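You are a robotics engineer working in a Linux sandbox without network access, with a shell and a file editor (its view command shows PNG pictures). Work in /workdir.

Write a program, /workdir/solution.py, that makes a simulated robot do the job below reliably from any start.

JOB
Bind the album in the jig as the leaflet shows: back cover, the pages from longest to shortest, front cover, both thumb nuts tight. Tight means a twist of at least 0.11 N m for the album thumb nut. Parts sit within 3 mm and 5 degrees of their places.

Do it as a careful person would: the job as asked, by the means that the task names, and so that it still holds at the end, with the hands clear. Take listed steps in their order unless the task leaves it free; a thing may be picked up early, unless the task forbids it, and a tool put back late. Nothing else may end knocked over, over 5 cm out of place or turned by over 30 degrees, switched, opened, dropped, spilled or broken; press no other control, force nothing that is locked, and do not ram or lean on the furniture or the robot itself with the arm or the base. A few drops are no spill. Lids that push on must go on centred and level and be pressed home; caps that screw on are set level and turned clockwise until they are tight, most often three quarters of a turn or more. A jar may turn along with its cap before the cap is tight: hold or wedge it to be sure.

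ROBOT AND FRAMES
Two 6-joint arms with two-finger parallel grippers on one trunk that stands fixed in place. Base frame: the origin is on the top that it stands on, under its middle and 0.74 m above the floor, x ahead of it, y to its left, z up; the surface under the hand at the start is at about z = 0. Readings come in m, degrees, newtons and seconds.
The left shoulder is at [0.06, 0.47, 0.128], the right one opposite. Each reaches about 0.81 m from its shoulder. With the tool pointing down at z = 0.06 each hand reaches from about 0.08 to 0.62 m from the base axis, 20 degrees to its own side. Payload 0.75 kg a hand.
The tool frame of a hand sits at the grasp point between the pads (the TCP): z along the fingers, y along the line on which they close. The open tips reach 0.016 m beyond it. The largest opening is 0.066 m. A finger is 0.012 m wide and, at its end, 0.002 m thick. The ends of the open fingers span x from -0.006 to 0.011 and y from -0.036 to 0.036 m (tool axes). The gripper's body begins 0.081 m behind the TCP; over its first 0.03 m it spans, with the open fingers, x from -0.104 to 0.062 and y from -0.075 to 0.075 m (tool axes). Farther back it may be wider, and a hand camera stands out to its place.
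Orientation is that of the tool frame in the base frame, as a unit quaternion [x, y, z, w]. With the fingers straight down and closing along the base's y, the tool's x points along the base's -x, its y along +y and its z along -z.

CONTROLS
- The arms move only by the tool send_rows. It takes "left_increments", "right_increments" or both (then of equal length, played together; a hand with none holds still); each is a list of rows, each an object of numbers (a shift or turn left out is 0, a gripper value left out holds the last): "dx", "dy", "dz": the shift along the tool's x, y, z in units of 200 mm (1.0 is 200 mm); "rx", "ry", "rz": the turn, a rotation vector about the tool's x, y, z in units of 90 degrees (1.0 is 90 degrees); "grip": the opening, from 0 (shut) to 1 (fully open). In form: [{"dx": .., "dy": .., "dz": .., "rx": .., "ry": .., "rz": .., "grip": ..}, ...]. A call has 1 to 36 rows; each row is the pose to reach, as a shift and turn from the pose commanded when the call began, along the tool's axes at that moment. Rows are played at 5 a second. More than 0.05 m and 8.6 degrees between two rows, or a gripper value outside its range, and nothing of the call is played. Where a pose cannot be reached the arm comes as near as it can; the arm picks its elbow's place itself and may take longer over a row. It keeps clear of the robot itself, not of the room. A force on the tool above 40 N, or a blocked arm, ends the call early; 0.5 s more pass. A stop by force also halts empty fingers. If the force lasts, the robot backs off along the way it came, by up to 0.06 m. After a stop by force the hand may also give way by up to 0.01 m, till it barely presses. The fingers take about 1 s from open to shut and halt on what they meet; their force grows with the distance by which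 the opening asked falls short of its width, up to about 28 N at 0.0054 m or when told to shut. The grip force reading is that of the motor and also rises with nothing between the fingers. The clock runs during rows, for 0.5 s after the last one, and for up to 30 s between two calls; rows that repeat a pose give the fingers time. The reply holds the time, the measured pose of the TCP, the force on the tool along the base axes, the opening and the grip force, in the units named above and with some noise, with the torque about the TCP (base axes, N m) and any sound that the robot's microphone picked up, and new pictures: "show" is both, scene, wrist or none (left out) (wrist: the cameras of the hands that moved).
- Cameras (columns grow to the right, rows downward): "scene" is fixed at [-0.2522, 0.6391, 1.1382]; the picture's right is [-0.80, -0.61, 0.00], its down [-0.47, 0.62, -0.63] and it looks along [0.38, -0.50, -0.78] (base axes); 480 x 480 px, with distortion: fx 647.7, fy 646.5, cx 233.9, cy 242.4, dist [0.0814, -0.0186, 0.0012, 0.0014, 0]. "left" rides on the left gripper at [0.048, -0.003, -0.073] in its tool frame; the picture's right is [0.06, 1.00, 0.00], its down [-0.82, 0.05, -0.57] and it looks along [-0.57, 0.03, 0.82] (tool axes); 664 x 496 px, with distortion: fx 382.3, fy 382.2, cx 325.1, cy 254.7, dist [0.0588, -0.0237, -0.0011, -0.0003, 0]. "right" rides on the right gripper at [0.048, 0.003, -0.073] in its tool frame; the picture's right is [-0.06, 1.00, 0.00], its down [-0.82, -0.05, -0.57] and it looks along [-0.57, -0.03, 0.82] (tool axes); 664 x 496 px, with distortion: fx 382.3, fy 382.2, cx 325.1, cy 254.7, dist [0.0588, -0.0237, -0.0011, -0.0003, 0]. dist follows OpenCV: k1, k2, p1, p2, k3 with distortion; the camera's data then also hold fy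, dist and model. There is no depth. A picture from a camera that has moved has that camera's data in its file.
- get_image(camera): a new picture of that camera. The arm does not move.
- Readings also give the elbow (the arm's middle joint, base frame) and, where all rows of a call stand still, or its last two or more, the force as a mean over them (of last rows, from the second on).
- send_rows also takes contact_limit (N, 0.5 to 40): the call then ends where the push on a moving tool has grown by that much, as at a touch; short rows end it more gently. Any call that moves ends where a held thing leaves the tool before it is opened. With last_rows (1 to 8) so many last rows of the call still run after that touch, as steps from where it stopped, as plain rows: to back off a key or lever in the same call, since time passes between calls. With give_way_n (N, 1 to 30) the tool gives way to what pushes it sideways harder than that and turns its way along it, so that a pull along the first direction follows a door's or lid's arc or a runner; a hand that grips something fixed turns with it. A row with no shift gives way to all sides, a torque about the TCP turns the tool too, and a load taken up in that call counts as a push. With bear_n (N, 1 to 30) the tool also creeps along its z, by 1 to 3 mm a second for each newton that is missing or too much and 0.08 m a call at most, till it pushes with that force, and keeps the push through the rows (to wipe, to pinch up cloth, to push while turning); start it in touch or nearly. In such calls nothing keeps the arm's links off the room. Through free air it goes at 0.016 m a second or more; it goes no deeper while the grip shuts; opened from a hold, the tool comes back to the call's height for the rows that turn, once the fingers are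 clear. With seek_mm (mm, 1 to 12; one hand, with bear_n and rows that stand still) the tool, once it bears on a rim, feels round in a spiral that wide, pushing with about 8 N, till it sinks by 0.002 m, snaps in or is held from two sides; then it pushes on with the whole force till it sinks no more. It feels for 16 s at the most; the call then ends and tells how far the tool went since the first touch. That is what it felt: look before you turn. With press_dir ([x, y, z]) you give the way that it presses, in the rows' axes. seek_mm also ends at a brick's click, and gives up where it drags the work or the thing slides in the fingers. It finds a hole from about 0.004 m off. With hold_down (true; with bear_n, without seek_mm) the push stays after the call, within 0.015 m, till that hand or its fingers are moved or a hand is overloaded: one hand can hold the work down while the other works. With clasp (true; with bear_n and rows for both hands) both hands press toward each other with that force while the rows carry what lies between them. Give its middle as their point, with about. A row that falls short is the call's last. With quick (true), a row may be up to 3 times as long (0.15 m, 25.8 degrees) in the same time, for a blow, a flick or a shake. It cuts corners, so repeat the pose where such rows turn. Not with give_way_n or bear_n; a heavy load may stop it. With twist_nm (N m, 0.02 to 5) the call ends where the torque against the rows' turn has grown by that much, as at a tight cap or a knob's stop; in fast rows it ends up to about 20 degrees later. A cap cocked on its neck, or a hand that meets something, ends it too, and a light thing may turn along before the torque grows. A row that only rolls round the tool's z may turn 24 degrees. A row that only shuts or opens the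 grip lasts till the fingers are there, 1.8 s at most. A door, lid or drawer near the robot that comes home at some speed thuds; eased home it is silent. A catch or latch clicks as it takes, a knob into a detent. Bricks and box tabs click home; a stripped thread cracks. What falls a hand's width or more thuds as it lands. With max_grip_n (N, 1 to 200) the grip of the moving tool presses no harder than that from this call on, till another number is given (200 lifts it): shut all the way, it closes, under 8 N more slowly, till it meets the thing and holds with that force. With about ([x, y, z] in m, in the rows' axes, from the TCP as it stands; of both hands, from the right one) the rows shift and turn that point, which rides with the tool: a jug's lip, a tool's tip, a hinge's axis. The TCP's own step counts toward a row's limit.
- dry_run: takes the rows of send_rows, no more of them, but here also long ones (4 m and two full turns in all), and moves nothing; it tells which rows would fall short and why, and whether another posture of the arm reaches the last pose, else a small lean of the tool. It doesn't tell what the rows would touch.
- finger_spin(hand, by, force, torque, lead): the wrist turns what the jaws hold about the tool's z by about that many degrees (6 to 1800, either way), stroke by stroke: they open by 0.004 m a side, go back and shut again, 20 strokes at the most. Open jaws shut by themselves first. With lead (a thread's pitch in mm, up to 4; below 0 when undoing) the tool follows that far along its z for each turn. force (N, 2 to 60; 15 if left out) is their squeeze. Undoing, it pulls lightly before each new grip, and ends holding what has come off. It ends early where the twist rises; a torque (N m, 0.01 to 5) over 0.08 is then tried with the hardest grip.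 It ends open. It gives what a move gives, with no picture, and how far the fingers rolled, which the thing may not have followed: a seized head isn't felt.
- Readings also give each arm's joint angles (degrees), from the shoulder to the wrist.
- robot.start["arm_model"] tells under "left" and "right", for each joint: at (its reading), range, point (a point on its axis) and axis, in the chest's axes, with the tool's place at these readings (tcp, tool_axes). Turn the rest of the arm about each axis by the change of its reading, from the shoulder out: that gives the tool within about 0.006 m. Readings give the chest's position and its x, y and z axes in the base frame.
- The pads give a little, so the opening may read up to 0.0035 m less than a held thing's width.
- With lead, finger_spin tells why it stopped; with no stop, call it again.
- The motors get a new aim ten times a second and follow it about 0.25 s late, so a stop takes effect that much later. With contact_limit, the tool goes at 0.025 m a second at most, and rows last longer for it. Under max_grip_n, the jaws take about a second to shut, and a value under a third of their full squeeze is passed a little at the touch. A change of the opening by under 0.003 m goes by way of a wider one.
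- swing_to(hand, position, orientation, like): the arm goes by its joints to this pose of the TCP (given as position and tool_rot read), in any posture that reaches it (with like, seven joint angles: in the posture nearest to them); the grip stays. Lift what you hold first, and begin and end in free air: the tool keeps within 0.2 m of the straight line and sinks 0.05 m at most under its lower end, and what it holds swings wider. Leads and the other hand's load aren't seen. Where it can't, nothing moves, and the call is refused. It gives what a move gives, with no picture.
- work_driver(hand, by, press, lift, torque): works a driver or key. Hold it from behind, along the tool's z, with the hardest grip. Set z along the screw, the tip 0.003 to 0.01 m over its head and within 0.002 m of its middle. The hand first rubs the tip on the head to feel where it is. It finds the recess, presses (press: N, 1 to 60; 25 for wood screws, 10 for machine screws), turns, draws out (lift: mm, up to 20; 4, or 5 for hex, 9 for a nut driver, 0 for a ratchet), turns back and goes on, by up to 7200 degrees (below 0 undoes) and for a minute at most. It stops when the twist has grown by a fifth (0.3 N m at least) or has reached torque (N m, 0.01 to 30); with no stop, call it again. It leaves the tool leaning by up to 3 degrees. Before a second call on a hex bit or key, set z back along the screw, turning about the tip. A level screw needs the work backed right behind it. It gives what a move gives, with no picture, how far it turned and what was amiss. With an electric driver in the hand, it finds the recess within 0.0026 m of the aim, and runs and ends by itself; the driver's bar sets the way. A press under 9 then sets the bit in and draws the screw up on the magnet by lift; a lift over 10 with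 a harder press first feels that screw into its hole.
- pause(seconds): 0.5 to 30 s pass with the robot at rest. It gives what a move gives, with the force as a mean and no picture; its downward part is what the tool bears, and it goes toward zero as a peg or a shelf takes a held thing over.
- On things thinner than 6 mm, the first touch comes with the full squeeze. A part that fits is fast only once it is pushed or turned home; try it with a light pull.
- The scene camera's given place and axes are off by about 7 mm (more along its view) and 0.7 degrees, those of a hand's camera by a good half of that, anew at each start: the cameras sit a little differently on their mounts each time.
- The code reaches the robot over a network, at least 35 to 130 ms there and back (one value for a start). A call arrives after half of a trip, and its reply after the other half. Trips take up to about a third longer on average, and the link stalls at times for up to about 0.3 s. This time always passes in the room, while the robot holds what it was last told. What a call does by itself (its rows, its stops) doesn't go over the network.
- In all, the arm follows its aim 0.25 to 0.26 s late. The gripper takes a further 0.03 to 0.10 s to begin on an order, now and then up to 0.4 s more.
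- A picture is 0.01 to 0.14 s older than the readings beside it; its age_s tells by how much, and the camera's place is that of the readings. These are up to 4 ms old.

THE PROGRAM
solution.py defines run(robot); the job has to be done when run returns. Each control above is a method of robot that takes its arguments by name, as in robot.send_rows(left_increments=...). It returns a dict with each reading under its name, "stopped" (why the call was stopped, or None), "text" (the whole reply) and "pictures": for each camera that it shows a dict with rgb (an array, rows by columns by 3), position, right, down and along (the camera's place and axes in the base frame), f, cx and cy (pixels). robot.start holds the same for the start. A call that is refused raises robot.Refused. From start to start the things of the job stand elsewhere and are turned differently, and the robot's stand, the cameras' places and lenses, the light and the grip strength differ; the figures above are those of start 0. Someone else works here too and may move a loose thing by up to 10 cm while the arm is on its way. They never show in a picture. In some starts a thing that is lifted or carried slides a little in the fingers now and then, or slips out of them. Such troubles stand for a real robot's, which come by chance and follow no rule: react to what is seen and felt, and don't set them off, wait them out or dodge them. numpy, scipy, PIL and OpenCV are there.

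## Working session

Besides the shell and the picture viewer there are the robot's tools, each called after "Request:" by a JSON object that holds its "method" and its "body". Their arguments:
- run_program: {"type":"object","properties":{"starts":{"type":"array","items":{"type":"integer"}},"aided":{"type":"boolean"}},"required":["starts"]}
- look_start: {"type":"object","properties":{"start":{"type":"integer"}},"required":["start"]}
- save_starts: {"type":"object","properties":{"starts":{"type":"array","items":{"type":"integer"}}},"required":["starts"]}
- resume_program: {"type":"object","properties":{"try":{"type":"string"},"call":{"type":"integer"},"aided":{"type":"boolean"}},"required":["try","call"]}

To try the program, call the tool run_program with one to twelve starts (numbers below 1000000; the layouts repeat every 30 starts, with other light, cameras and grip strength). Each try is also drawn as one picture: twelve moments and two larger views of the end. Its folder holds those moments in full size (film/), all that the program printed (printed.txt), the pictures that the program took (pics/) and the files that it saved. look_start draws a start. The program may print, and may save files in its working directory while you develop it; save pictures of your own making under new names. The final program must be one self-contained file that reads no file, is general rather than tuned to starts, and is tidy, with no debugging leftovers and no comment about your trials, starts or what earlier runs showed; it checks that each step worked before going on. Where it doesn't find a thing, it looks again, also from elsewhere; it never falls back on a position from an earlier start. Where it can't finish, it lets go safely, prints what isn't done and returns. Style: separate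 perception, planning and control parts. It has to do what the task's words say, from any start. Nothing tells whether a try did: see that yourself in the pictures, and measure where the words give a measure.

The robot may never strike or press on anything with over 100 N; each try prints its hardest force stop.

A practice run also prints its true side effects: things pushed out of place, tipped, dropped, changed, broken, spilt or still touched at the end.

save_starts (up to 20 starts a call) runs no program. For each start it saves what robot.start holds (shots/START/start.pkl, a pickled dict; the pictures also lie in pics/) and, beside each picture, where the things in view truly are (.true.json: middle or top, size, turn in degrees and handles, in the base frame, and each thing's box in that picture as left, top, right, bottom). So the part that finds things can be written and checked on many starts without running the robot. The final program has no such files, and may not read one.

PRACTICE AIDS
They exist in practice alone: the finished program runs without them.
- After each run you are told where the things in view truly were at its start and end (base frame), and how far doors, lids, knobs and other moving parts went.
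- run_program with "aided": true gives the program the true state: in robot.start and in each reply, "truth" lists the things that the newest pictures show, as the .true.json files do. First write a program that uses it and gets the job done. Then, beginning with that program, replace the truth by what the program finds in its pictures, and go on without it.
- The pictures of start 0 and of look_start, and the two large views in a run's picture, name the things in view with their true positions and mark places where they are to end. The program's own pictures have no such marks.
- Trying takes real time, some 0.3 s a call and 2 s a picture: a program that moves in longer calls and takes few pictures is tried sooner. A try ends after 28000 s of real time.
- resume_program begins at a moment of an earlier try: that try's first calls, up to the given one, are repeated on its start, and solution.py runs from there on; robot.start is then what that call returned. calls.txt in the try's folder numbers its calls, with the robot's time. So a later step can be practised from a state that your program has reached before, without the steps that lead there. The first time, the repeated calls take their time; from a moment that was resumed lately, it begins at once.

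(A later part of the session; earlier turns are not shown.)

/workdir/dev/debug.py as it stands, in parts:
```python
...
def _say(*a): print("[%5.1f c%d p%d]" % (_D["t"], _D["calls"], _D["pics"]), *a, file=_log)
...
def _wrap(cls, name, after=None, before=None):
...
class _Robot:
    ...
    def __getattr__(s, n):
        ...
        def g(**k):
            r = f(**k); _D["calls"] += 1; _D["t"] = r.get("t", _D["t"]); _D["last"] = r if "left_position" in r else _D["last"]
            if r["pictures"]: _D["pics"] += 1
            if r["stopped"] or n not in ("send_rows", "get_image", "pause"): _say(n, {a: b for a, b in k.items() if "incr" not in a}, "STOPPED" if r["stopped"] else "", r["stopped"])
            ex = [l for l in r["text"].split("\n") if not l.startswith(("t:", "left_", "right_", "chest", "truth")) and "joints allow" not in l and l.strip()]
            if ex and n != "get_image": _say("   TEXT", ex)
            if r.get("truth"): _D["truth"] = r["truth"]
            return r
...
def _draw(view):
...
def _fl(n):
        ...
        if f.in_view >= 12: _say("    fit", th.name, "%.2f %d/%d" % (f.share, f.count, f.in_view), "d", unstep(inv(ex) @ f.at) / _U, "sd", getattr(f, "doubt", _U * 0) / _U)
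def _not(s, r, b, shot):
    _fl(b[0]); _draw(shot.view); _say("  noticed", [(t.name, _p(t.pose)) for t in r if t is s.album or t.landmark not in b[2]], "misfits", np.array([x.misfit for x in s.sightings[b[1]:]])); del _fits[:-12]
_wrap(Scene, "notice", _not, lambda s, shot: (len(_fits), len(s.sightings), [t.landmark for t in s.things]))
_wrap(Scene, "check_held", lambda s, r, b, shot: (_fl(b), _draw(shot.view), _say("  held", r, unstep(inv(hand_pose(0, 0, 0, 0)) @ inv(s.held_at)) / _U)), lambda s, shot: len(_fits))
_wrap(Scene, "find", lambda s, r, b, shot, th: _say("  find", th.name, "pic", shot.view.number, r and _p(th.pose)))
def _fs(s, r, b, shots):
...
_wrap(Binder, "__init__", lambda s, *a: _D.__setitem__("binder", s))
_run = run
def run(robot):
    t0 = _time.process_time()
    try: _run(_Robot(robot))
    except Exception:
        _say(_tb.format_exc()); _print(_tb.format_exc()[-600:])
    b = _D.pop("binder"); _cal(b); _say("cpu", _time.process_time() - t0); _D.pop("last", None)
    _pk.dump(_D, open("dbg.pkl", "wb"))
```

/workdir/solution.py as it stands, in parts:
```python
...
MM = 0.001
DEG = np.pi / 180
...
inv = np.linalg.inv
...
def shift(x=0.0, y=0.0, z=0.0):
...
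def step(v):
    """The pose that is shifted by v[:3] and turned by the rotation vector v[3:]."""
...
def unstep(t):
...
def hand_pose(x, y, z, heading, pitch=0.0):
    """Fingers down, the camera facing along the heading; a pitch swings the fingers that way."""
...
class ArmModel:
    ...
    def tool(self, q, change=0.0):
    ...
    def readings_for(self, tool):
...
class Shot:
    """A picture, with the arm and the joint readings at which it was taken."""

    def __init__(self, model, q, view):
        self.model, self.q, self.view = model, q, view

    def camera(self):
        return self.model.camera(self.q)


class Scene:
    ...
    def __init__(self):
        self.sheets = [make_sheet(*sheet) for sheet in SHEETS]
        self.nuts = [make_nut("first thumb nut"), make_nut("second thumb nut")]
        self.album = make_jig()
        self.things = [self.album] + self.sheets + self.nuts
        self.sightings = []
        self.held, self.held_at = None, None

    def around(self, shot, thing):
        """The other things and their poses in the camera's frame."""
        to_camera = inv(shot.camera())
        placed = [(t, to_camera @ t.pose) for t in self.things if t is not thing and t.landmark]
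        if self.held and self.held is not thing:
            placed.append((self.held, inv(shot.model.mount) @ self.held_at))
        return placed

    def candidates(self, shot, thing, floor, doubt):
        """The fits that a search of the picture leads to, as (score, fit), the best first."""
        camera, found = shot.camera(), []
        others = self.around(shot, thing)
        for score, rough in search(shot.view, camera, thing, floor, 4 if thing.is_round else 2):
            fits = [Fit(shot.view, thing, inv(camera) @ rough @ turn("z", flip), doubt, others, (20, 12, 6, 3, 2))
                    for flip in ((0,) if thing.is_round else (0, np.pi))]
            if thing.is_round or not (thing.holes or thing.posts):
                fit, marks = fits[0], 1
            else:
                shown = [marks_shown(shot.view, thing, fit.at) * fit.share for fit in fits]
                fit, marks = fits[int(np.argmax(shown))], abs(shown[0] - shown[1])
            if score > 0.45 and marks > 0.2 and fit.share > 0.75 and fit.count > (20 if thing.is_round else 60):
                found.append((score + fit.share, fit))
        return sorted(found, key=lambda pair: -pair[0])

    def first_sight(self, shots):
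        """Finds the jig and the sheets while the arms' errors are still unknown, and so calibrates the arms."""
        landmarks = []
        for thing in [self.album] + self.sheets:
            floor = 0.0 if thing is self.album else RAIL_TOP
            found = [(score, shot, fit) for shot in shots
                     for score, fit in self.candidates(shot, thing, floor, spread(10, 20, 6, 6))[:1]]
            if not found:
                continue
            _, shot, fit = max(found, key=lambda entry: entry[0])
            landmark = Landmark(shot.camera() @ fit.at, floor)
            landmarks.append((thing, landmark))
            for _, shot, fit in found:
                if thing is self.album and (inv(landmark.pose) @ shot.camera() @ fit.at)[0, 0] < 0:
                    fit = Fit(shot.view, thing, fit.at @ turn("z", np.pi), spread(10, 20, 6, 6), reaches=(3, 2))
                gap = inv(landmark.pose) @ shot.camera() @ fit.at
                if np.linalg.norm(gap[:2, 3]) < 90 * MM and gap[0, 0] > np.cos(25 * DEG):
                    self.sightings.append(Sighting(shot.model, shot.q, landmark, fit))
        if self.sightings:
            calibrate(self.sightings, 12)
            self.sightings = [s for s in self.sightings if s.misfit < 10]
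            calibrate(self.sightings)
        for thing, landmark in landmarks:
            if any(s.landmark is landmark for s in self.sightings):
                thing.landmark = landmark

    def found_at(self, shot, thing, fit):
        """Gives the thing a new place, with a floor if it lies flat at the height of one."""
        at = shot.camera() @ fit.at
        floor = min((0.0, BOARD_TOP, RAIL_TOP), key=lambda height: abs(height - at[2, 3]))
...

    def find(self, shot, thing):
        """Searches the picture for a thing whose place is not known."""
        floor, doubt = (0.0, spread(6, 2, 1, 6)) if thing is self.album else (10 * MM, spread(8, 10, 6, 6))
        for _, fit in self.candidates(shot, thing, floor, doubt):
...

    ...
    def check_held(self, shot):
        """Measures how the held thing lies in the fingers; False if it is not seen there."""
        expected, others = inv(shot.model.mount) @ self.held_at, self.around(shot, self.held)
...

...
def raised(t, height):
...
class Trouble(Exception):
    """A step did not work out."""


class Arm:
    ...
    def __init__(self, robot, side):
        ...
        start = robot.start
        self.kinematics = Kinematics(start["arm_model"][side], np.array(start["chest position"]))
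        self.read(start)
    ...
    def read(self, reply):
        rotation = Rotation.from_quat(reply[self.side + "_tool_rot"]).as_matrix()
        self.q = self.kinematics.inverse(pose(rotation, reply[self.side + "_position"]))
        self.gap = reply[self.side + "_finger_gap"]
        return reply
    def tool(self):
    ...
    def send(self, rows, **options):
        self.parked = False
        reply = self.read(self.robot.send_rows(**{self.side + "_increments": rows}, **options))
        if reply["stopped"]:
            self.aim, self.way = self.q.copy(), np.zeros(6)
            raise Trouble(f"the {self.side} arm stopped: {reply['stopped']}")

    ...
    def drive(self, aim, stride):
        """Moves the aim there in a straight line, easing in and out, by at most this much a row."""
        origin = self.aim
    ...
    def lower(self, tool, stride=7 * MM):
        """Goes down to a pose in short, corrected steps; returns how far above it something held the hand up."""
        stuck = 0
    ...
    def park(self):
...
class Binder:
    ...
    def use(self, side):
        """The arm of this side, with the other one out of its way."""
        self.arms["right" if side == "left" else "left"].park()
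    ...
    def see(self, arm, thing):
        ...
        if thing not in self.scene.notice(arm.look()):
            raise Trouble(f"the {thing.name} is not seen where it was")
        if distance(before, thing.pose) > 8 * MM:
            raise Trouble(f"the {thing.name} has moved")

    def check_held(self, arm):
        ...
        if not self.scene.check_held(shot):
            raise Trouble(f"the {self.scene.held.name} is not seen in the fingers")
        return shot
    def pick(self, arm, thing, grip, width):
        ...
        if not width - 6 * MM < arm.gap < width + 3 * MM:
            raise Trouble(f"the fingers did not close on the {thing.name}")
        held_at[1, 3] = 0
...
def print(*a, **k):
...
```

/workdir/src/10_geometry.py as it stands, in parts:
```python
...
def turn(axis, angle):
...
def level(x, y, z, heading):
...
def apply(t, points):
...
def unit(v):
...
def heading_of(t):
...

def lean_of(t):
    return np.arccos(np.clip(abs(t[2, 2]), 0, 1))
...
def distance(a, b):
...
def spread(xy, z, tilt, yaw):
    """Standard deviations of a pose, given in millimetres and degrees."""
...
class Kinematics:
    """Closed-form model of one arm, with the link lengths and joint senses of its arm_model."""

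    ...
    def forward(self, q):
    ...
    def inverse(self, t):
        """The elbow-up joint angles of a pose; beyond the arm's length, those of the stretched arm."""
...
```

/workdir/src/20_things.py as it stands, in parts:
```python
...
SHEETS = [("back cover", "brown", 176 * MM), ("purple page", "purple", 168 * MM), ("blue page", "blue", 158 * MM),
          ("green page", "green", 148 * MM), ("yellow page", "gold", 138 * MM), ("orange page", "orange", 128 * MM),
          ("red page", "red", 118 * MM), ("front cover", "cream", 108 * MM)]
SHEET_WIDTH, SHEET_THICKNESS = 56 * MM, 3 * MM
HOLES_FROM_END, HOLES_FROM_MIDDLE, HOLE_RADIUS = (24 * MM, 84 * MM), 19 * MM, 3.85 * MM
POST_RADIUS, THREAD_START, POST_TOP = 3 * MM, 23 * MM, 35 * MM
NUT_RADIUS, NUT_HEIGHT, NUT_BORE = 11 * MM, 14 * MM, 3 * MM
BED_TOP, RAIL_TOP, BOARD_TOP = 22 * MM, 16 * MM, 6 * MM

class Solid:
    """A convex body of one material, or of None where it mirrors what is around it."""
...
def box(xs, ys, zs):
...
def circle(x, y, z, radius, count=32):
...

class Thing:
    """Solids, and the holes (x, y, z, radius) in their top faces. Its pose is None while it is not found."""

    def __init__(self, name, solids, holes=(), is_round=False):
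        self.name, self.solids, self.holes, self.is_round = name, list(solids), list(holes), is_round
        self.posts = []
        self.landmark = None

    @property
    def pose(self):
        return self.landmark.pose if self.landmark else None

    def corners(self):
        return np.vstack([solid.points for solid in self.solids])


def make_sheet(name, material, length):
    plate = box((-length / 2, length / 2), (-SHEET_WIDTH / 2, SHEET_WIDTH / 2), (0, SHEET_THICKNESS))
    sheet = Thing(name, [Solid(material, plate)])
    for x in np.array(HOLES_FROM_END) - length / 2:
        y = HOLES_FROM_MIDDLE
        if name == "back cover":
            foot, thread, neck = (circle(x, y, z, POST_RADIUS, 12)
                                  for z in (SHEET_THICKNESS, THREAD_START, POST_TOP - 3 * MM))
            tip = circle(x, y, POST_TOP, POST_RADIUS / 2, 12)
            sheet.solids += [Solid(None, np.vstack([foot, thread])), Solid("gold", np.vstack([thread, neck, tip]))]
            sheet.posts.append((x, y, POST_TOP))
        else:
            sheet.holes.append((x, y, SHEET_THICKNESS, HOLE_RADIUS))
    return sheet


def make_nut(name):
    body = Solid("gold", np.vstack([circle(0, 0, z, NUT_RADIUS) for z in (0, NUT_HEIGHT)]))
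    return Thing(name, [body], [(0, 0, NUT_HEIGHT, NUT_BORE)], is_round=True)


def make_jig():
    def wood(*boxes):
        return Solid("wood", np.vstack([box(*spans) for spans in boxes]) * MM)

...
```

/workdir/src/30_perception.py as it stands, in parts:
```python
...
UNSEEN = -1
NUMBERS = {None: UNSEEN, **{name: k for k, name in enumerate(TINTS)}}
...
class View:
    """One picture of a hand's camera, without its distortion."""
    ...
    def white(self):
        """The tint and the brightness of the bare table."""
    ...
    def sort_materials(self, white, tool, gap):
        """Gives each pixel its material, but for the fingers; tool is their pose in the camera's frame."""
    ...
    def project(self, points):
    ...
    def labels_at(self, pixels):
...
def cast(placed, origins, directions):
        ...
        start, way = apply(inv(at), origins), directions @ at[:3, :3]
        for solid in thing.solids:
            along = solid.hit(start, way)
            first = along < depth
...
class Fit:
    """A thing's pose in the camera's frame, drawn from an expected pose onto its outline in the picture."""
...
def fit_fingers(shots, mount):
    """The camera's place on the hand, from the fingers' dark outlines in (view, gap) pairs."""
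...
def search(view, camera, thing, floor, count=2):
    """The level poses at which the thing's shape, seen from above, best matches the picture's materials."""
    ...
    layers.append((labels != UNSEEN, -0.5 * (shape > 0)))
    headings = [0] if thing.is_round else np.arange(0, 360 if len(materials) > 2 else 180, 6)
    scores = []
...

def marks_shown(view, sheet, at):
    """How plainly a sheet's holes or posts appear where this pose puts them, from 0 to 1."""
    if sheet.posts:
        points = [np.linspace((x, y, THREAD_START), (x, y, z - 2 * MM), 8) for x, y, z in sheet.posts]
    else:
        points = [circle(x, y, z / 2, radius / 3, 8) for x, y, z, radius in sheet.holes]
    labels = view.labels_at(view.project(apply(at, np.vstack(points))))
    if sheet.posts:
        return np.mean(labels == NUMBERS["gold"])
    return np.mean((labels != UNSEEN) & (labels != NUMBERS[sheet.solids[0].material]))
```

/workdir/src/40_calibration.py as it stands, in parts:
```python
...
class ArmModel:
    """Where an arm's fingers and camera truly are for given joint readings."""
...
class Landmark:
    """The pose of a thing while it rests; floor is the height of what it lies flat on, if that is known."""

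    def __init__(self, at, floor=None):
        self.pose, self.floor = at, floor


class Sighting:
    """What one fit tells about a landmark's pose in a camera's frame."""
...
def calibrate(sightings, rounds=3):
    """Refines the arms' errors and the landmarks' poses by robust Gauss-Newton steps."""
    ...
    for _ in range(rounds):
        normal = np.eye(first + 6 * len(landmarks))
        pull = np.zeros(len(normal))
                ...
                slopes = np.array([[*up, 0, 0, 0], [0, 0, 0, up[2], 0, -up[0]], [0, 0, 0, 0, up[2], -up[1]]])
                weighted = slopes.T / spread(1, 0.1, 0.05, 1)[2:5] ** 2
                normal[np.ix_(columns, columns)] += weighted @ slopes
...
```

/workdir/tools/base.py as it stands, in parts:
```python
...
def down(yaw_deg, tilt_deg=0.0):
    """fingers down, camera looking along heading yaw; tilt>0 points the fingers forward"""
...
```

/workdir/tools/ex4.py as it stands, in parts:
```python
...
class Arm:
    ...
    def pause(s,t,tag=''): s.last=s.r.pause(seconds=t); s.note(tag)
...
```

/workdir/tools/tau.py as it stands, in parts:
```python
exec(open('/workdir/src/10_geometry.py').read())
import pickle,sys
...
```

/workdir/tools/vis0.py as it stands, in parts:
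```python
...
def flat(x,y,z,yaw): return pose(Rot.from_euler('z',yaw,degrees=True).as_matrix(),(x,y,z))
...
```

View /workdir/view/m.png

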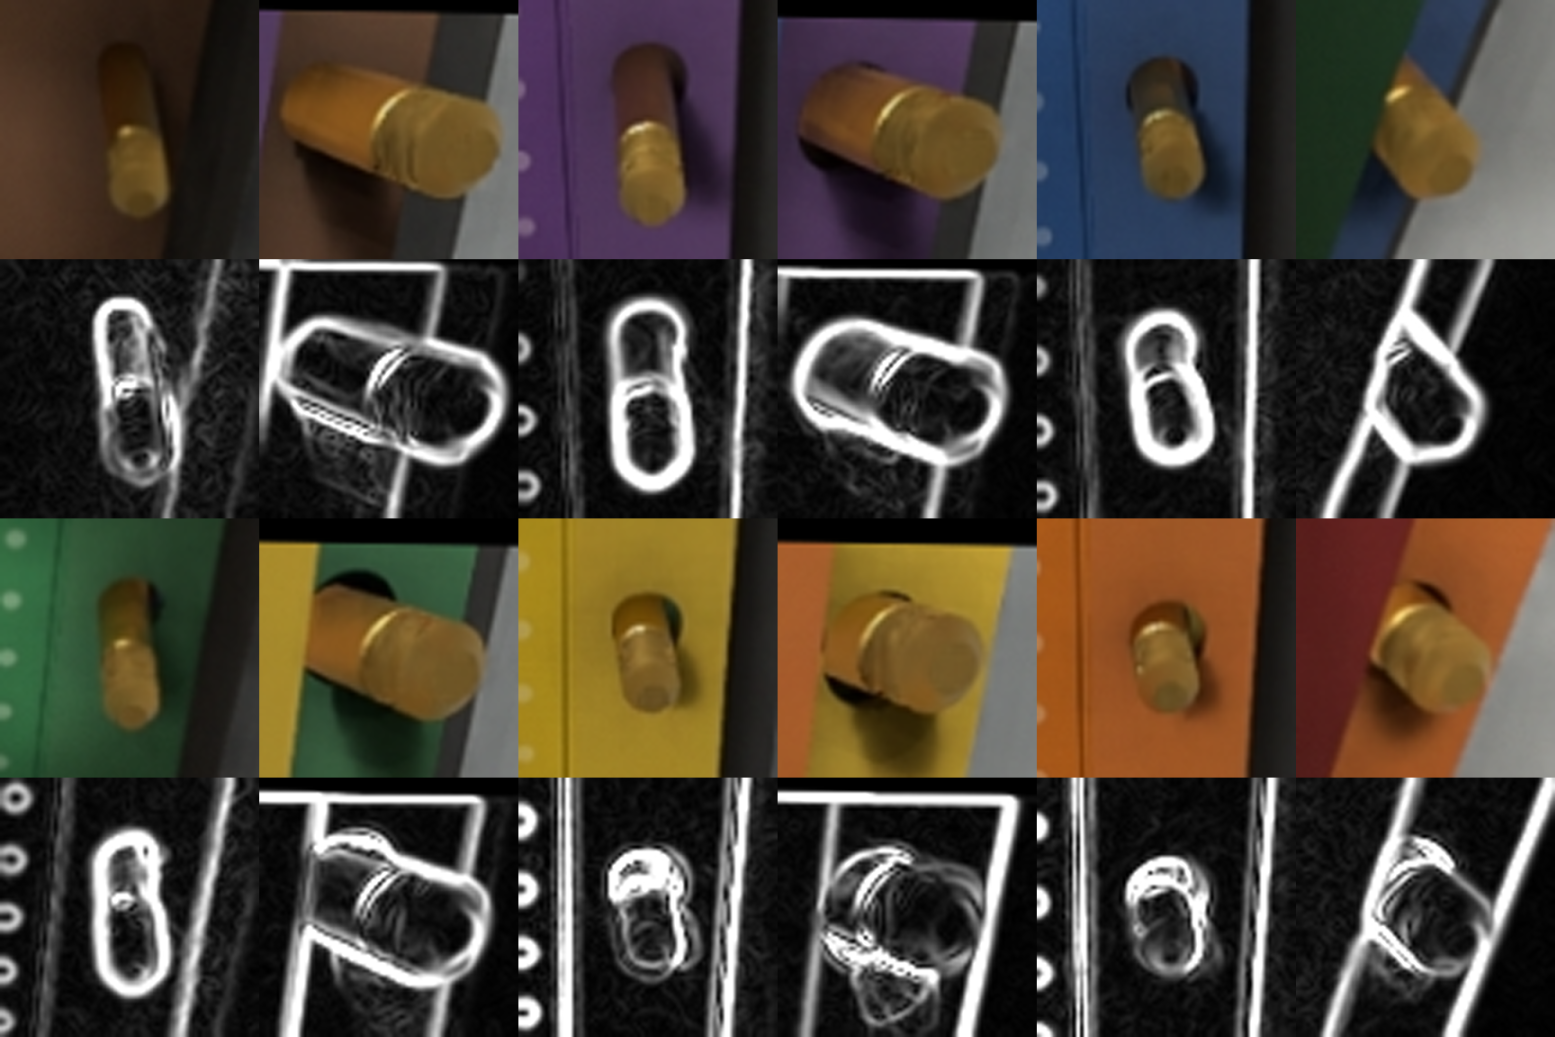

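```bash
cd /workdir && cat > dev/ctl_test.py <<'E'


class Arm2(Arm):
    TRAIL = np.array([0.19, 0.55, 0.45, 0.1, 0.05, 0.2]) * DEG
    SLACK = np.array([0.06, 0.05, 0.1, 0.15, 0.1, 0.25]) * DEG
    lead = np.zeros(6); gain = 1; keep = 0.4 * DEG

    def move2(self, tool, stride=35 * MM):
        now = self.tool()
        twist = unstep(inv(tool) @ now)[3:]
        goal = self.model.readings_for(tool @ step(np.r_[0, 0, 0, np.clip(twist, -self.keep, self.keep) * (abs(twist) < 2 * self.keep)]))
        rest = goal - self.q
        needed = abs(rest) > self.SLACK
        way = np.where(needed, np.sign(rest), self.way)
        lead = self.lead + self.gain * (self.aim - self.q - self.lead) + self.TRAIL * (way - self.way)
        aim = np.where(needed, goal + np.clip(lead, -2 * DEG, 2 * DEG), self.aim)
        self.way, self.lead = way, aim - np.where(needed, goal, self.q)
        self.drive(aim, stride)


def run(robot):
    f = open("out.txt", "w", buffering=1); np.set_printoptions(linewidth=250, suppress=True, precision=1, floatmode="fixed", sign=" ")
    arms = {s: Arm2(robot, s) for s in ("left", "right")}
    for a in arms.values(): a.park()
    rng = np.random.default_rng(int(abs(robot.start["left_position"][0]) * 1e4)); out = {}
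    for side, a in arms.items():
        s = 1 if side == "left" else -1
        for k in range(4):
            T = hand_pose(rng.uniform(0.24, 0.33), s * rng.uniform(-0.02, 0.1), 0.085, rng.uniform(-90, 90) * DEG - s * 50 * DEG, rng.uniform(0, 10) * DEG)
            for name, gain, keep in (("A", 0, 0), ("B", 1, 0.3), ("C", 0.6, 0.3), ("D", 0.6, 0.0)):
                a.gain, a.keep = gain, keep * DEG
                mv = a.move if name == "A" else a.move2
                a.lead = a.aim - a.q
                mv(shift(*rng.uniform(-0.04, 0.04, 2), 0.035) @ T)
                E = []
                for h in (30, 22, 16, 11, 7, 3, -2, -7):
                    t = raised(T, h * MM); mv(t, 12 * MM)
                    e = a.tool(); E.append(np.r_[(e - t)[:3, 3] / MM, unstep(inv(t) @ e)[3:] / DEG])
                E = np.array(E); out.setdefault(name, []).append(E)
                print(side[0], k, name, np.hypot(E[:, 0], E[:, 1]), E[:, 2], np.linalg.norm(E[:, 3:], axis=1), file=f)
        a.park()
    for name, E in out.items():
        E = np.array(E); print(name, np.sqrt((E[..., :2] ** 2).sum(-1).mean(0)), np.sqrt((E[..., 2] ** 2).mean(0)), np.sqrt((E[..., 3:] ** 2).sum(-1).mean(0)), file=f)
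E
cat src/*.py dev/ctl_test.py > solution.py; python3 -m py_compile solution.py
```

```text
(no output)
```

Request:
{"method": "run_program", "body": {"starts": [19,2], "aided": true}}

```text
start 19: the program ran to its end; ended at 350 s after 294 calls; force stops 0; side effects: none; picture: runs/013_start19/film.png
truly, at the start (base frame, m): binding jig middle [0.285, -0.08, 0.013], turned -90.0 degrees; album back cover middle [0.31, 0.097, 0.034], turned -6.0 degrees; album page middle [0.324, -0.398, 0.018], turned -4.0 degrees; album page middle [0.334, -0.246, 0.018], turned -4.0 degrees; album page middle [0.335, 0.323, 0.018], turned -6.0 degrees; album page middle [0.319, -0.473, 0.018], turned -4.0 degrees; album page middle [0.329, -0.322, 0.018], turned -4.0 degrees; album page middle [0.318, 0.172, 0.018], turned -6.0 degrees; album front cover middle [0.326, 0.248, 0.018], turned -6.0 degrees; album thumb nut middle [0.193, 0.148, 0.013], turned -96.0 degrees; album thumb nut middle [0.21, -0.276, 0.013], turned -94.0 degrees; second album board middle [0.302, -0.358, 0.008], turned -94.0 degrees; album leaflet middle [0.567, -0.065, 0.133], turned -87.0 degrees; first album board middle [0.297, 0.213, 0.008], turned -96.0 degrees
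truly, at the end (base frame, m): binding jig middle [0.337, -0.085, 0.013], turned -88.0 degrees; album back cover middle [0.31, 0.097, 0.034], turned -6.0 degrees; album page middle [0.324, -0.398, 0.018], turned -4.0 degrees; album page middle [0.334, -0.246, 0.018], turned -4.0 degrees; album page middle [0.335, 0.323, 0.018], turned -6.0 degrees; album page middle [0.319, -0.473, 0.018], turned -4.0 degrees; album page middle [0.329, -0.322, 0.018], turned -4.0 degrees; album page middle [0.318, 0.172, 0.018], turned -6.0 degrees; album front cover middle [0.326, 0.248, 0.018], turned -6.0 degrees; album thumb nut middle [0.193, 0.148, 0.013], turned -96.0 degrees; album thumb nut middle [0.21, -0.276, 0.013], turned -94.0 degrees; second album board middle [0.302, -0.358, 0.008], turned -94.0 degrees; first album board middle [0.297, 0.213, 0.008], turned -96.0 degrees

start 2: the program ran to its end; ended at 385 s after 294 calls; force stops 0; side effects: none; picture: runs/013_start2/film.png
truly, at the start (base frame, m): binding jig middle [0.335, 0.07, 0.013], turned -90.0 degrees; album back cover middle [0.355, 0.242, 0.034], turned -3.0 degrees; album page middle [0.376, -0.266, 0.018], turned -3.0 degrees; album page middle [0.385, -0.114, 0.018], turned -3.0 degrees; album page middle [0.368, 0.47, 0.018], turned -3.0 degrees; album page middle [0.371, -0.342, 0.018], turned -3.0 degrees; album page middle [0.381, -0.19, 0.018], turned -3.0 degrees; album page middle [0.359, 0.318, 0.018], turned -3.0 degrees; album front cover middle [0.363, 0.394, 0.018], turned -3.0 degrees; album thumb nut middle [0.235, 0.287, 0.013], turned -93.0 degrees; album thumb nut middle [0.261, -0.145, 0.013], turned -93.0 degrees; first album board middle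 [0.336, 0.358, 0.008], turned -93.0 degrees; second album board middle [0.353, -0.227, 0.008], turned -93.0 degrees; album leaflet middle [0.627, 0.058, 0.133], turned -92.0 degrees
truly, at the end (base frame, m): binding jig middle [0.335, 0.07, 0.013], turned -90.0 degrees; album back cover middle [0.355, 0.242, 0.034], turned -3.0 degrees; album page middle [0.376, -0.266, 0.018], turned -3.0 degrees; album page middle [0.385, -0.114, 0.018], turned -3.0 degrees; album page middle [0.368, 0.47, 0.018], turned -3.0 degrees; album page middle [0.371, -0.342, 0.018], turned -3.0 degrees; album page middle [0.381, -0.19, 0.018], turned -3.0 degrees; album page middle [0.359, 0.318, 0.018], turned -3.0 degrees; album front cover middle [0.363, 0.394, 0.018], turned -3.0 degrees; album thumb nut middle [0.261, -0.145, 0.013], turned -93.0 degrees; first album board middle [0.336, 0.358, 0.008], turned -93.0 degrees; second album board middle [0.353, -0.227, 0.008], turned -93.0 degrees
```

```bash
cd /workdir; ls runs | tail -3; for d in $(ls -d runs/* | tail -2); do tail -12 $d/out.txt; done
```

```text
012_start19
013_start19
013_start2
r 2 A [ 1.8  1.2  2.3  2.4  2.2  2.4  2.4  2.4] [-1.3  1.9 -0.7  2.4  0.4 -1.1  1.4  0.5] [ 0.9  1.0  0.6  0.7  0.8  0.8  0.7  0.7]
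r 2 B [ 0.3  0.4  0.9  0.6  0.5  0.5  0.8  0.5] [ 1.6 -1.5  0.8 -0.1  0.6 -0.6 -0.3  0.5] [ 0.4  0.2  0.2  0.2  0.2  0.1  0.2  0.1]
r 2 C [ 1.8  0.8  0.3  0.6  0.5  0.2  0.7  0.7] [-0.6 -0.7  0.4  0.8  0.9  0.8 -1.3 -1.3] [ 0.1  0.3  0.3  0.3  0.3  0.3  0.3  0.5]
r 2 D [ 0.4  0.5  1.0  1.0  1.0  0.2  1.0  0.4] [ 0.7 -0.6 -0.4  0.1 -0.9  1.3  2.2  0.5] [ 0.3  0.1  0.1  0.2  0.1  0.1  0.4  0.4]
r 3 A [ 1.7  4.1  1.8  1.9  2.7  2.5  2.2  3.0] [-5.4  1.2  0.9  3.1  0.7 -0.7  1.4 -0.0] [ 1.0  0.4  0.7  0.8  0.5  0.9  0.9  0.7]
r 3 B [ 3.0  1.2  0.6  1.1  0.3  0.7  0.6  0.5] [ 0.1  0.2  0.4 -0.1  0.8 -0.9  1.2 -0.2] [ 0.4  0.4  0.3  0.4  0.6  0.5  0.3  0.3]
r 3 C [ 1.8  0.2  1.7  0.2  0.7  0.7  0.8  2.0] [-1.0  1.0  0.5 -0.9  0.1 -1.0  0.7  1.3] [ 0.4  0.2  0.2  0.3  0.4  0.5  0.6  0.3]
r 3 D [ 0.1  1.6  1.2  0.3  1.7  0.6  0.5  0.8] [-1.4  1.6  0.3  0.5 -2.2 -0.1  0.1  2.5] [ 0.4  0.3  0.3  0.2  0.9  0.2  0.4  0.4]
A [ 1.2  1.9  1.8  1.9  2.1  1.9  1.8  2.1] [ 3.2  1.3  2.8  2.1  0.7  0.9  0.9  0.8] [ 0.7  0.6  0.6  0.6  0.5  0.7  0.6  0.6]
B [ 1.8  1.0  1.0  0.7  0.4  0.6  0.9  0.8] [ 1.6  1.4  1.2  0.6  0.5  0.6  0.7  0.7] [ 0.5  0.3  0.3  0.3  0.4  0.4  0.4  0.4]
C [ 1.6  0.9  0.8  0.7  0.6  0.7  0.9  1.1] [ 1.7  1.1  0.8  1.6  0.5  0.9  0.7  0.9] [ 0.4  0.3  0.3  0.4  0.4  0.4  0.4  0.4]
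D [ 1.6  1.1  1.0  0.8  1.1  0.8  0.8  0.7] [ 1.8  0.7  1.3  1.4  1.0  0.8  1.0  1.0] [ 0.3  0.2  0.3  0.3  0.4  0.3  0.3  0.3]
r 2 A [ 3.7  2.4  1.5  1.9  0.3  0.5  0.8  0.4] [ 1.8  0.9  1.4  1.3 -0.5  0.9  0.5 -0.5] [ 0.3  0.3  0.3  0.3  0.4  0.1  0.2  0.5]
r 2 B [ 2.4  1.1  1.5  1.5  0.9  0.8  0.8  1.6] [ 0.1  2.2 -0.6  0.0  0.4 -0.9  1.1 -1.1] [ 0.5  0.2  0.2  0.3  0.2  0.3  0.2  0.1]
r 2 C [ 0.3  0.6  0.9  0.7  1.1  0.4  0.9  0.2] [-0.3  0.2  0.7  0.7 -0.5  0.4 -0.3 -0.3] [ 0.3  0.5  0.6  0.6  0.7  0.7  0.6  0.6]
r 2 D [ 1.3  0.9  0.4  0.3  0.4  0.7  0.5  0.6] [-0.6  1.2  0.7  0.6 -0.3  0.7  0.6  0.8] [ 0.3  0.3  0.2  0.3  0.5  0.2  0.1  0.2]
r 3 A [ 2.6  0.6  1.1  0.7  0.3  0.8  1.1  2.2] [-6.0  1.1  4.9  1.3 -0.2  0.2 -0.3  0.0] [ 0.7  0.3  0.4  0.5  0.2  0.2  0.3  0.5]
r 3 B [ 3.9  0.8  2.3  2.1  0.2  0.3  0.2  0.9] [ 1.5  0.4  0.3 -0.4  0.2  0.4  0.2 -0.0] [ 0.4  0.3  0.4  0.5  0.3  0.4  0.4  0.4]
r 3 C [ 2.0  1.2  0.9  0.8  0.8  0.7  1.0  0.8] [-1.5 -0.3  3.4  1.1  0.1  0.1 -0.4  0.5] [ 0.9  0.2  0.3  0.4  0.5  0.5  0.7  0.7]
r 3 D [ 1.6  0.2  0.6  0.4  1.1  1.3  0.7  0.4] [ 1.3  1.0 -0.6  1.2 -0.8  1.1 -0.1  0.5] [ 0.3  0.2  0.3  0.3  0.3  0.4  0.3  0.3]
A [ 2.0  1.5  1.0  1.1  1.0  1.2  1.0  1.4] [ 4.1  1.5  3.1  2.3  1.1  1.4  0.5  1.0] [ 0.7  0.4  0.5  0.5  0.4  0.5  0.3  0.4]
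B [ 2.3  1.1  1.1  1.2  0.7  0.8  0.8  0.8] [ 2.5  1.5  2.2  0.7  0.7  0.7  0.8  0.7] [ 0.5  0.3  0.4  0.4  0.3  0.3  0.4  0.4]
C [ 1.7  1.2  0.8  0.7  0.8  0.8  0.9  0.8] [ 2.1  1.0  1.5  1.2  1.4  0.9  0.4  0.7] [ 0.6  0.5  0.5  0.5  0.5  0.5  0.4  0.5]
D [ 1.8  1.1  0.7  0.7  0.9  1.0  1.2  0.9] [ 1.9  0.8  1.5  0.9  0.6  0.9  0.7  0.5] [ 0.4  0.3  0.3  0.3  0.4  0.4  0.2  0.3]
```

```bash
cd /workdir && cp -r src /workdir/view/src_v1 && python3 - <<'E'
import re
p='src/20_things.py'; s=open(p).read()
s=s.replace('''SHEET_WIDTH, SHEET_THICKNESS = 56 * MM, 3 * MM
''','''SHEET_WIDTH, PAGE_THICKNESS, BACK_THICKNESS = 56 * MM, 3 * MM, 4.5 * MM
''').replace("BED_TOP, RAIL_TOP, BOARD_TOP = 22 * MM,","BED_TOP, RAIL_TOP, BOARD_TOP = 22.2 * MM,")
a=s.index('class Thing:'); b=s.index('def make_nut')
s=s[:a]+'''class Thing:
    """Solids with holes (x, y, z, radius) in their top faces. Its pose is None while it is not found.

    The seat is the height at which it lies in the finished album. Once it is the album's top, it
    carries the rest of the album under it, and the posts (x, y) are where they come through it."""

    def __init__(self, name, solids, holes=(), seat=0.0, is_round=False):
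        self.name, self.solids, self.holes = name, list(solids), list(holes)
        self.seat, self.is_round = seat, is_round
        self.under, self.posts = [], np.zeros((0, 2))
        self.landmark, self.last_pose = None, None

    @property
    def pose(self):
        return self.landmark.pose if self.landmark else None

    def lose(self):
        if self.landmark:
            self.landmark, self.last_pose = None, self.pose

    def corners(self):
        return np.vstack([solid.points for solid in self.solids + self.under])


def binding_points(sheet):
    """The middles (x, y) of a sheet's two holes or posts, the one near its flush end first."""
    return np.array([(sheet.solids[0].points[:, 0].min() + x, HOLES_FROM_MIDDLE) for x in HOLES_FROM_END])


def make_post():
    foot, thread, neck = (circle(0, 0, z, POST_RADIUS, 16) for z in (BACK_THICKNESS, THREAD_START, POST_TOP - 3 * MM))
    tip = circle(0, 0, POST_TOP, POST_RADIUS / 2, 16)
    return Thing("post", [Solid(None, np.vstack([foot, thread])), Solid("gold", np.vstack([thread, neck, tip]))])


def make_sheet(number, name, material, length):
    thickness = PAGE_THICKNESS if number else BACK_THICKNESS
    plate = box((-length / 2, length / 2), (-SHEET_WIDTH / 2, SHEET_WIDTH / 2), (0, thickness))
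    sheet = Thing(name, [Solid(material, plate)], seat=BED_TOP + BACK_THICKNESS + number * PAGE_THICKNESS - thickness)
    if number:
        sheet.holes = [(x, y, thickness, HOLE_RADIUS) for x, y in binding_points(sheet)]
    else:
        sheet.posts = binding_points(sheet)
        sheet.solids += [solid.moved(shift(x, y)) for x, y in sheet.posts for solid in make_post().solids]
    return sheet


'''+s[b:]
s=s.replace('''    return Thing(name, [body], [(0, 0, NUT_HEIGHT, NUT_BORE)], is_round=True)''','''    seat = BED_TOP + BACK_THICKNESS + (len(SHEETS) - 1) * PAGE_THICKNESS
    return Thing(name, [body], [(0, 0, NUT_HEIGHT, NUT_BORE)], seat, is_round=True)''')
open(p,'w').write(s)

p='src/30_perception.py'; s=open(p).read()
s=s.replace("        for solid in thing.solids:\n            along","        for solid in thing.solids + thing.under:\n            along")
s=s.replace("range(0, 360 if len(materials) > 2 else 180, 6)","range(0, 360 if thing.under else 180, 6)")
a=s.index('def marks_shown')
s=s[:a]+'''def marks_shown(view, sheet, at):
    """How plainly a sheet's holes or posts appear where this pose puts them, from 0 to 1."""
    if sheet.holes:
        points = [circle(x, y, z / 2, radius / 3, 8) for x, y, z, radius in sheet.holes]
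        labels = view.labels_at(view.project(apply(at, np.vstack(points))))
        return np.mean((labels != UNSEEN) & (labels != NUMBERS[sheet.solids[0].material]))
    points = [np.linspace((x, y, THREAD_START), (x, y, POST_TOP - 2 * MM), 8) for x, y in sheet.posts]
    return np.mean(view.labels_at(view.project(apply(at, np.vstack(points)))) == NUMBERS["gold"])
'''
open(p,'w').write(s)

p='src/40_calibration.py'; s=open(p).read()
s=s.replace('''    """The pose of a thing while it rests; floor is the height of what it lies flat on, if that is known."""

    def __init__(self, at, floor=None):
        self.pose, self.floor = at, floor
''','''    """The pose of a thing while it rests. If it lies flat, floor is at what height, within a doubt."""

    def __init__(self, at, floor=None, doubt=0.1 * MM):
        self.pose, self.floor, self.doubt = at, floor, doubt
''')
s=s.replace("weighted = slopes.T / spread(1, 0.1, 0.05, 1)[2:5] ** 2","weighted = slopes.T / np.array([landmark.doubt, 0.05 * DEG, 0.05 * DEG]) ** 2")
s=s.replace("normal = np.eye(first + 6 * len(landmarks))","normal = np.diag(np.r_[np.zeros(first), np.tile(spread(50, 50, 10, 10) ** -2, len(landmarks))])")
open(p,'w').write(s)
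E
cat > src/45_scene.py <<'E'


class Shot:
    """A picture, with the arm and the joint readings at which it was taken."""

    def __init__(self, model, q, view):
        self.model, self.q, self.view = model, q, view

    def camera(self):
        return self.model.camera(self.q)


class Scene:
    """What is known of the things. The album is known by its top: first the jig, then the sheet put in last."""

    def __init__(self):
        self.sheets = [make_sheet(number, *sheet) for number, sheet in enumerate(SHEETS)]
        self.nuts = [make_nut("first thumb nut"), make_nut("second thumb nut")]
        self.album = make_jig()
        self.things = [self.album] + self.sheets + self.nuts
        self.sightings = []
        self.held, self.held_at = None, None

    def placed(self, thing):
        """The other things that rest somewhere, with their poses."""
        return [(other, other.pose) for other in self.things if other is not thing and other.landmark]

    def around(self, shot, thing):
        """The other things and their poses in the camera's frame."""
        to_camera = inv(shot.camera())
        placed = [(other, to_camera @ at) for other, at in self.placed(thing)]
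        if self.held and self.held is not thing:
            placed.append((self.held, inv(shot.model.mount) @ self.held_at))
        return placed

    def candidates(self, shot, thing, floor, doubt):
        """The fits that a search of the picture leads to, as (score, fit), the best first."""
        camera, found = shot.camera(), []
        others = self.around(shot, thing)
        two_ways = thing in self.sheets and not thing.under
        for score, rough in search(shot.view, camera, thing, floor, 4 if thing.is_round else 2):
            fits = [Fit(shot.view, thing, inv(camera) @ rough @ turn("z", flip), doubt, others, (20, 12, 6, 3, 2))
                    for flip in ((0, np.pi) if two_ways else (0,))]
            fit, marks = fits[0], 1
            if two_ways:
                shown = [marks_shown(shot.view, thing, fit.at) * fit.share for fit in fits]
                fit, marks = fits[int(np.argmax(shown))], abs(shown[0] - shown[1])
            if score > 0.45 and marks > 0.2 and fit.share > 0.75 and fit.count > (20 if thing.is_round else 60):
                found.append((score + fit.share, fit))
        return sorted(found, key=lambda pair: -pair[0])

    def first_sight(self, shots):
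        """Finds the jig and the sheets while the arms' errors are still unknown, and so calibrates the arms."""
        landmarks = []
        for thing in [self.album] + self.sheets:
            floor = 0.0 if thing is self.album else RAIL_TOP
            found = [(score, shot, fit) for shot in shots
                     for score, fit in self.candidates(shot, thing, floor, spread(10, 20, 6, 6))[:1]]
            if not found:
                continue
            _, shot, fit = max(found, key=lambda entry: entry[0])
            landmark = Landmark(shot.camera() @ fit.at, floor)
            landmarks.append((thing, landmark))
            for _, shot, fit in found:
                if thing is self.album and (inv(landmark.pose) @ shot.camera() @ fit.at)[0, 0] < 0:
                    fit = Fit(shot.view, thing, fit.at @ turn("z", np.pi), spread(10, 20, 6, 6), reaches=(3, 2))
                gap = inv(landmark.pose) @ shot.camera() @ fit.at
                if np.linalg.norm(gap[:2, 3]) < 90 * MM and gap[0, 0] > np.cos(25 * DEG):
                    self.sightings.append(Sighting(shot.model, shot.q, landmark, fit))
        if self.sightings:
            calibrate(self.sightings, 12)
            self.sightings = [s for s in self.sightings if s.misfit < 10]
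            calibrate(self.sightings)
        for thing, landmark in landmarks:
            if any(s.landmark is landmark for s in self.sightings):
                thing.landmark = landmark

    def found_at(self, shot, thing, fit):
        """Gives the thing a new place, with a floor if it lies flat at the height of one."""
        at = shot.camera() @ fit.at
        floor = min((0.0, BOARD_TOP, RAIL_TOP), key=lambda height: abs(height - at[2, 3]))
        if thing is self.album:
            thing.landmark = Landmark(at, thing.seat)
        elif thing.is_round:
            thing.landmark = Landmark(at, at[2, 3], 10 * MM)
        else:
            thing.landmark = Landmark(at, floor if abs(floor - at[2, 3]) < 2 * MM and lean_of(at) < 2 * DEG else None)
        self.sightings.append(Sighting(shot.model, shot.q, thing.landmark, fit))

    def find(self, shot, thing):
        """Searches the picture for a thing whose place is not known."""
        if thing is self.album:
            tries = [(thing.seat, spread(6, 2, 1, 6))]
        elif thing.is_round:
            tries = [(BOARD_TOP, spread(6, 3, 1, 1)), (thing.seat, spread(6, 5, 1, 1))]
        else:
            tries = [(10 * MM, spread(8, 10, 6, 6)), (45 * MM, spread(8, 10, 8, 6))]
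        for floor, doubt in tries:
            for _, fit in self.candidates(shot, thing, floor, doubt):
                taken = thing.is_round and any(
                    np.linalg.norm(np.cross(unit(fit.at[:3, 3]), at[:3, 3])) < 1.5 * NUT_RADIUS
                    for other, at in self.around(shot, thing) if other.is_round)
                if -5 * MM < (shot.camera() @ fit.at)[2, 3] < 75 * MM and not taken:
                    self.found_at(shot, thing, fit)
                    calibrate(self.sightings, 2)
                    return True
        return False

    def notice(self, shot, afresh=None):
        """Checks every thing that should be in the picture, and returns those that were seen.

        The place of the thing given as afresh is taken from this picture alone."""
        camera, seen, gone = shot.camera(), [], []
        for thing, at in self.placed(None):
            doubt = spread(4, 2, 1, 3) if thing.landmark.floor is not None else spread(4, 4, 3, 3)
            fit = Fit(shot.view, thing, inv(camera) @ at, doubt, self.around(shot, thing))
            if fit.share > 0.65 and fit.count >= (18 if thing.is_round else 25):
                if thing is afresh:
                    self.found_at(shot, thing, fit)
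                else:
                    self.sightings.append(Sighting(shot.model, shot.q, thing.landmark, fit))
                seen.append((thing, fit, self.sightings[-1]))
            elif fit.share < 0.4 and fit.in_view > (25 if thing.is_round else 60):
                gone.append(thing)
        if seen:
            calibrate(self.sightings)
        moved = [entry for entry in seen if entry[2].misfit > 8]
        for thing, fit, sighting in moved:
            self.sightings.remove(sighting)
            self.found_at(shot, thing, fit)
        if moved:
            calibrate(self.sightings)
        for thing in gone:
            thing.lose()
        seen = [entry[0] for entry in seen] + [thing for thing in gone if self.find(shot, thing)]
        if self.album in seen and len(self.album.posts):
            self.measure_posts(shot)
        return seen

    def measure_posts(self, shot):
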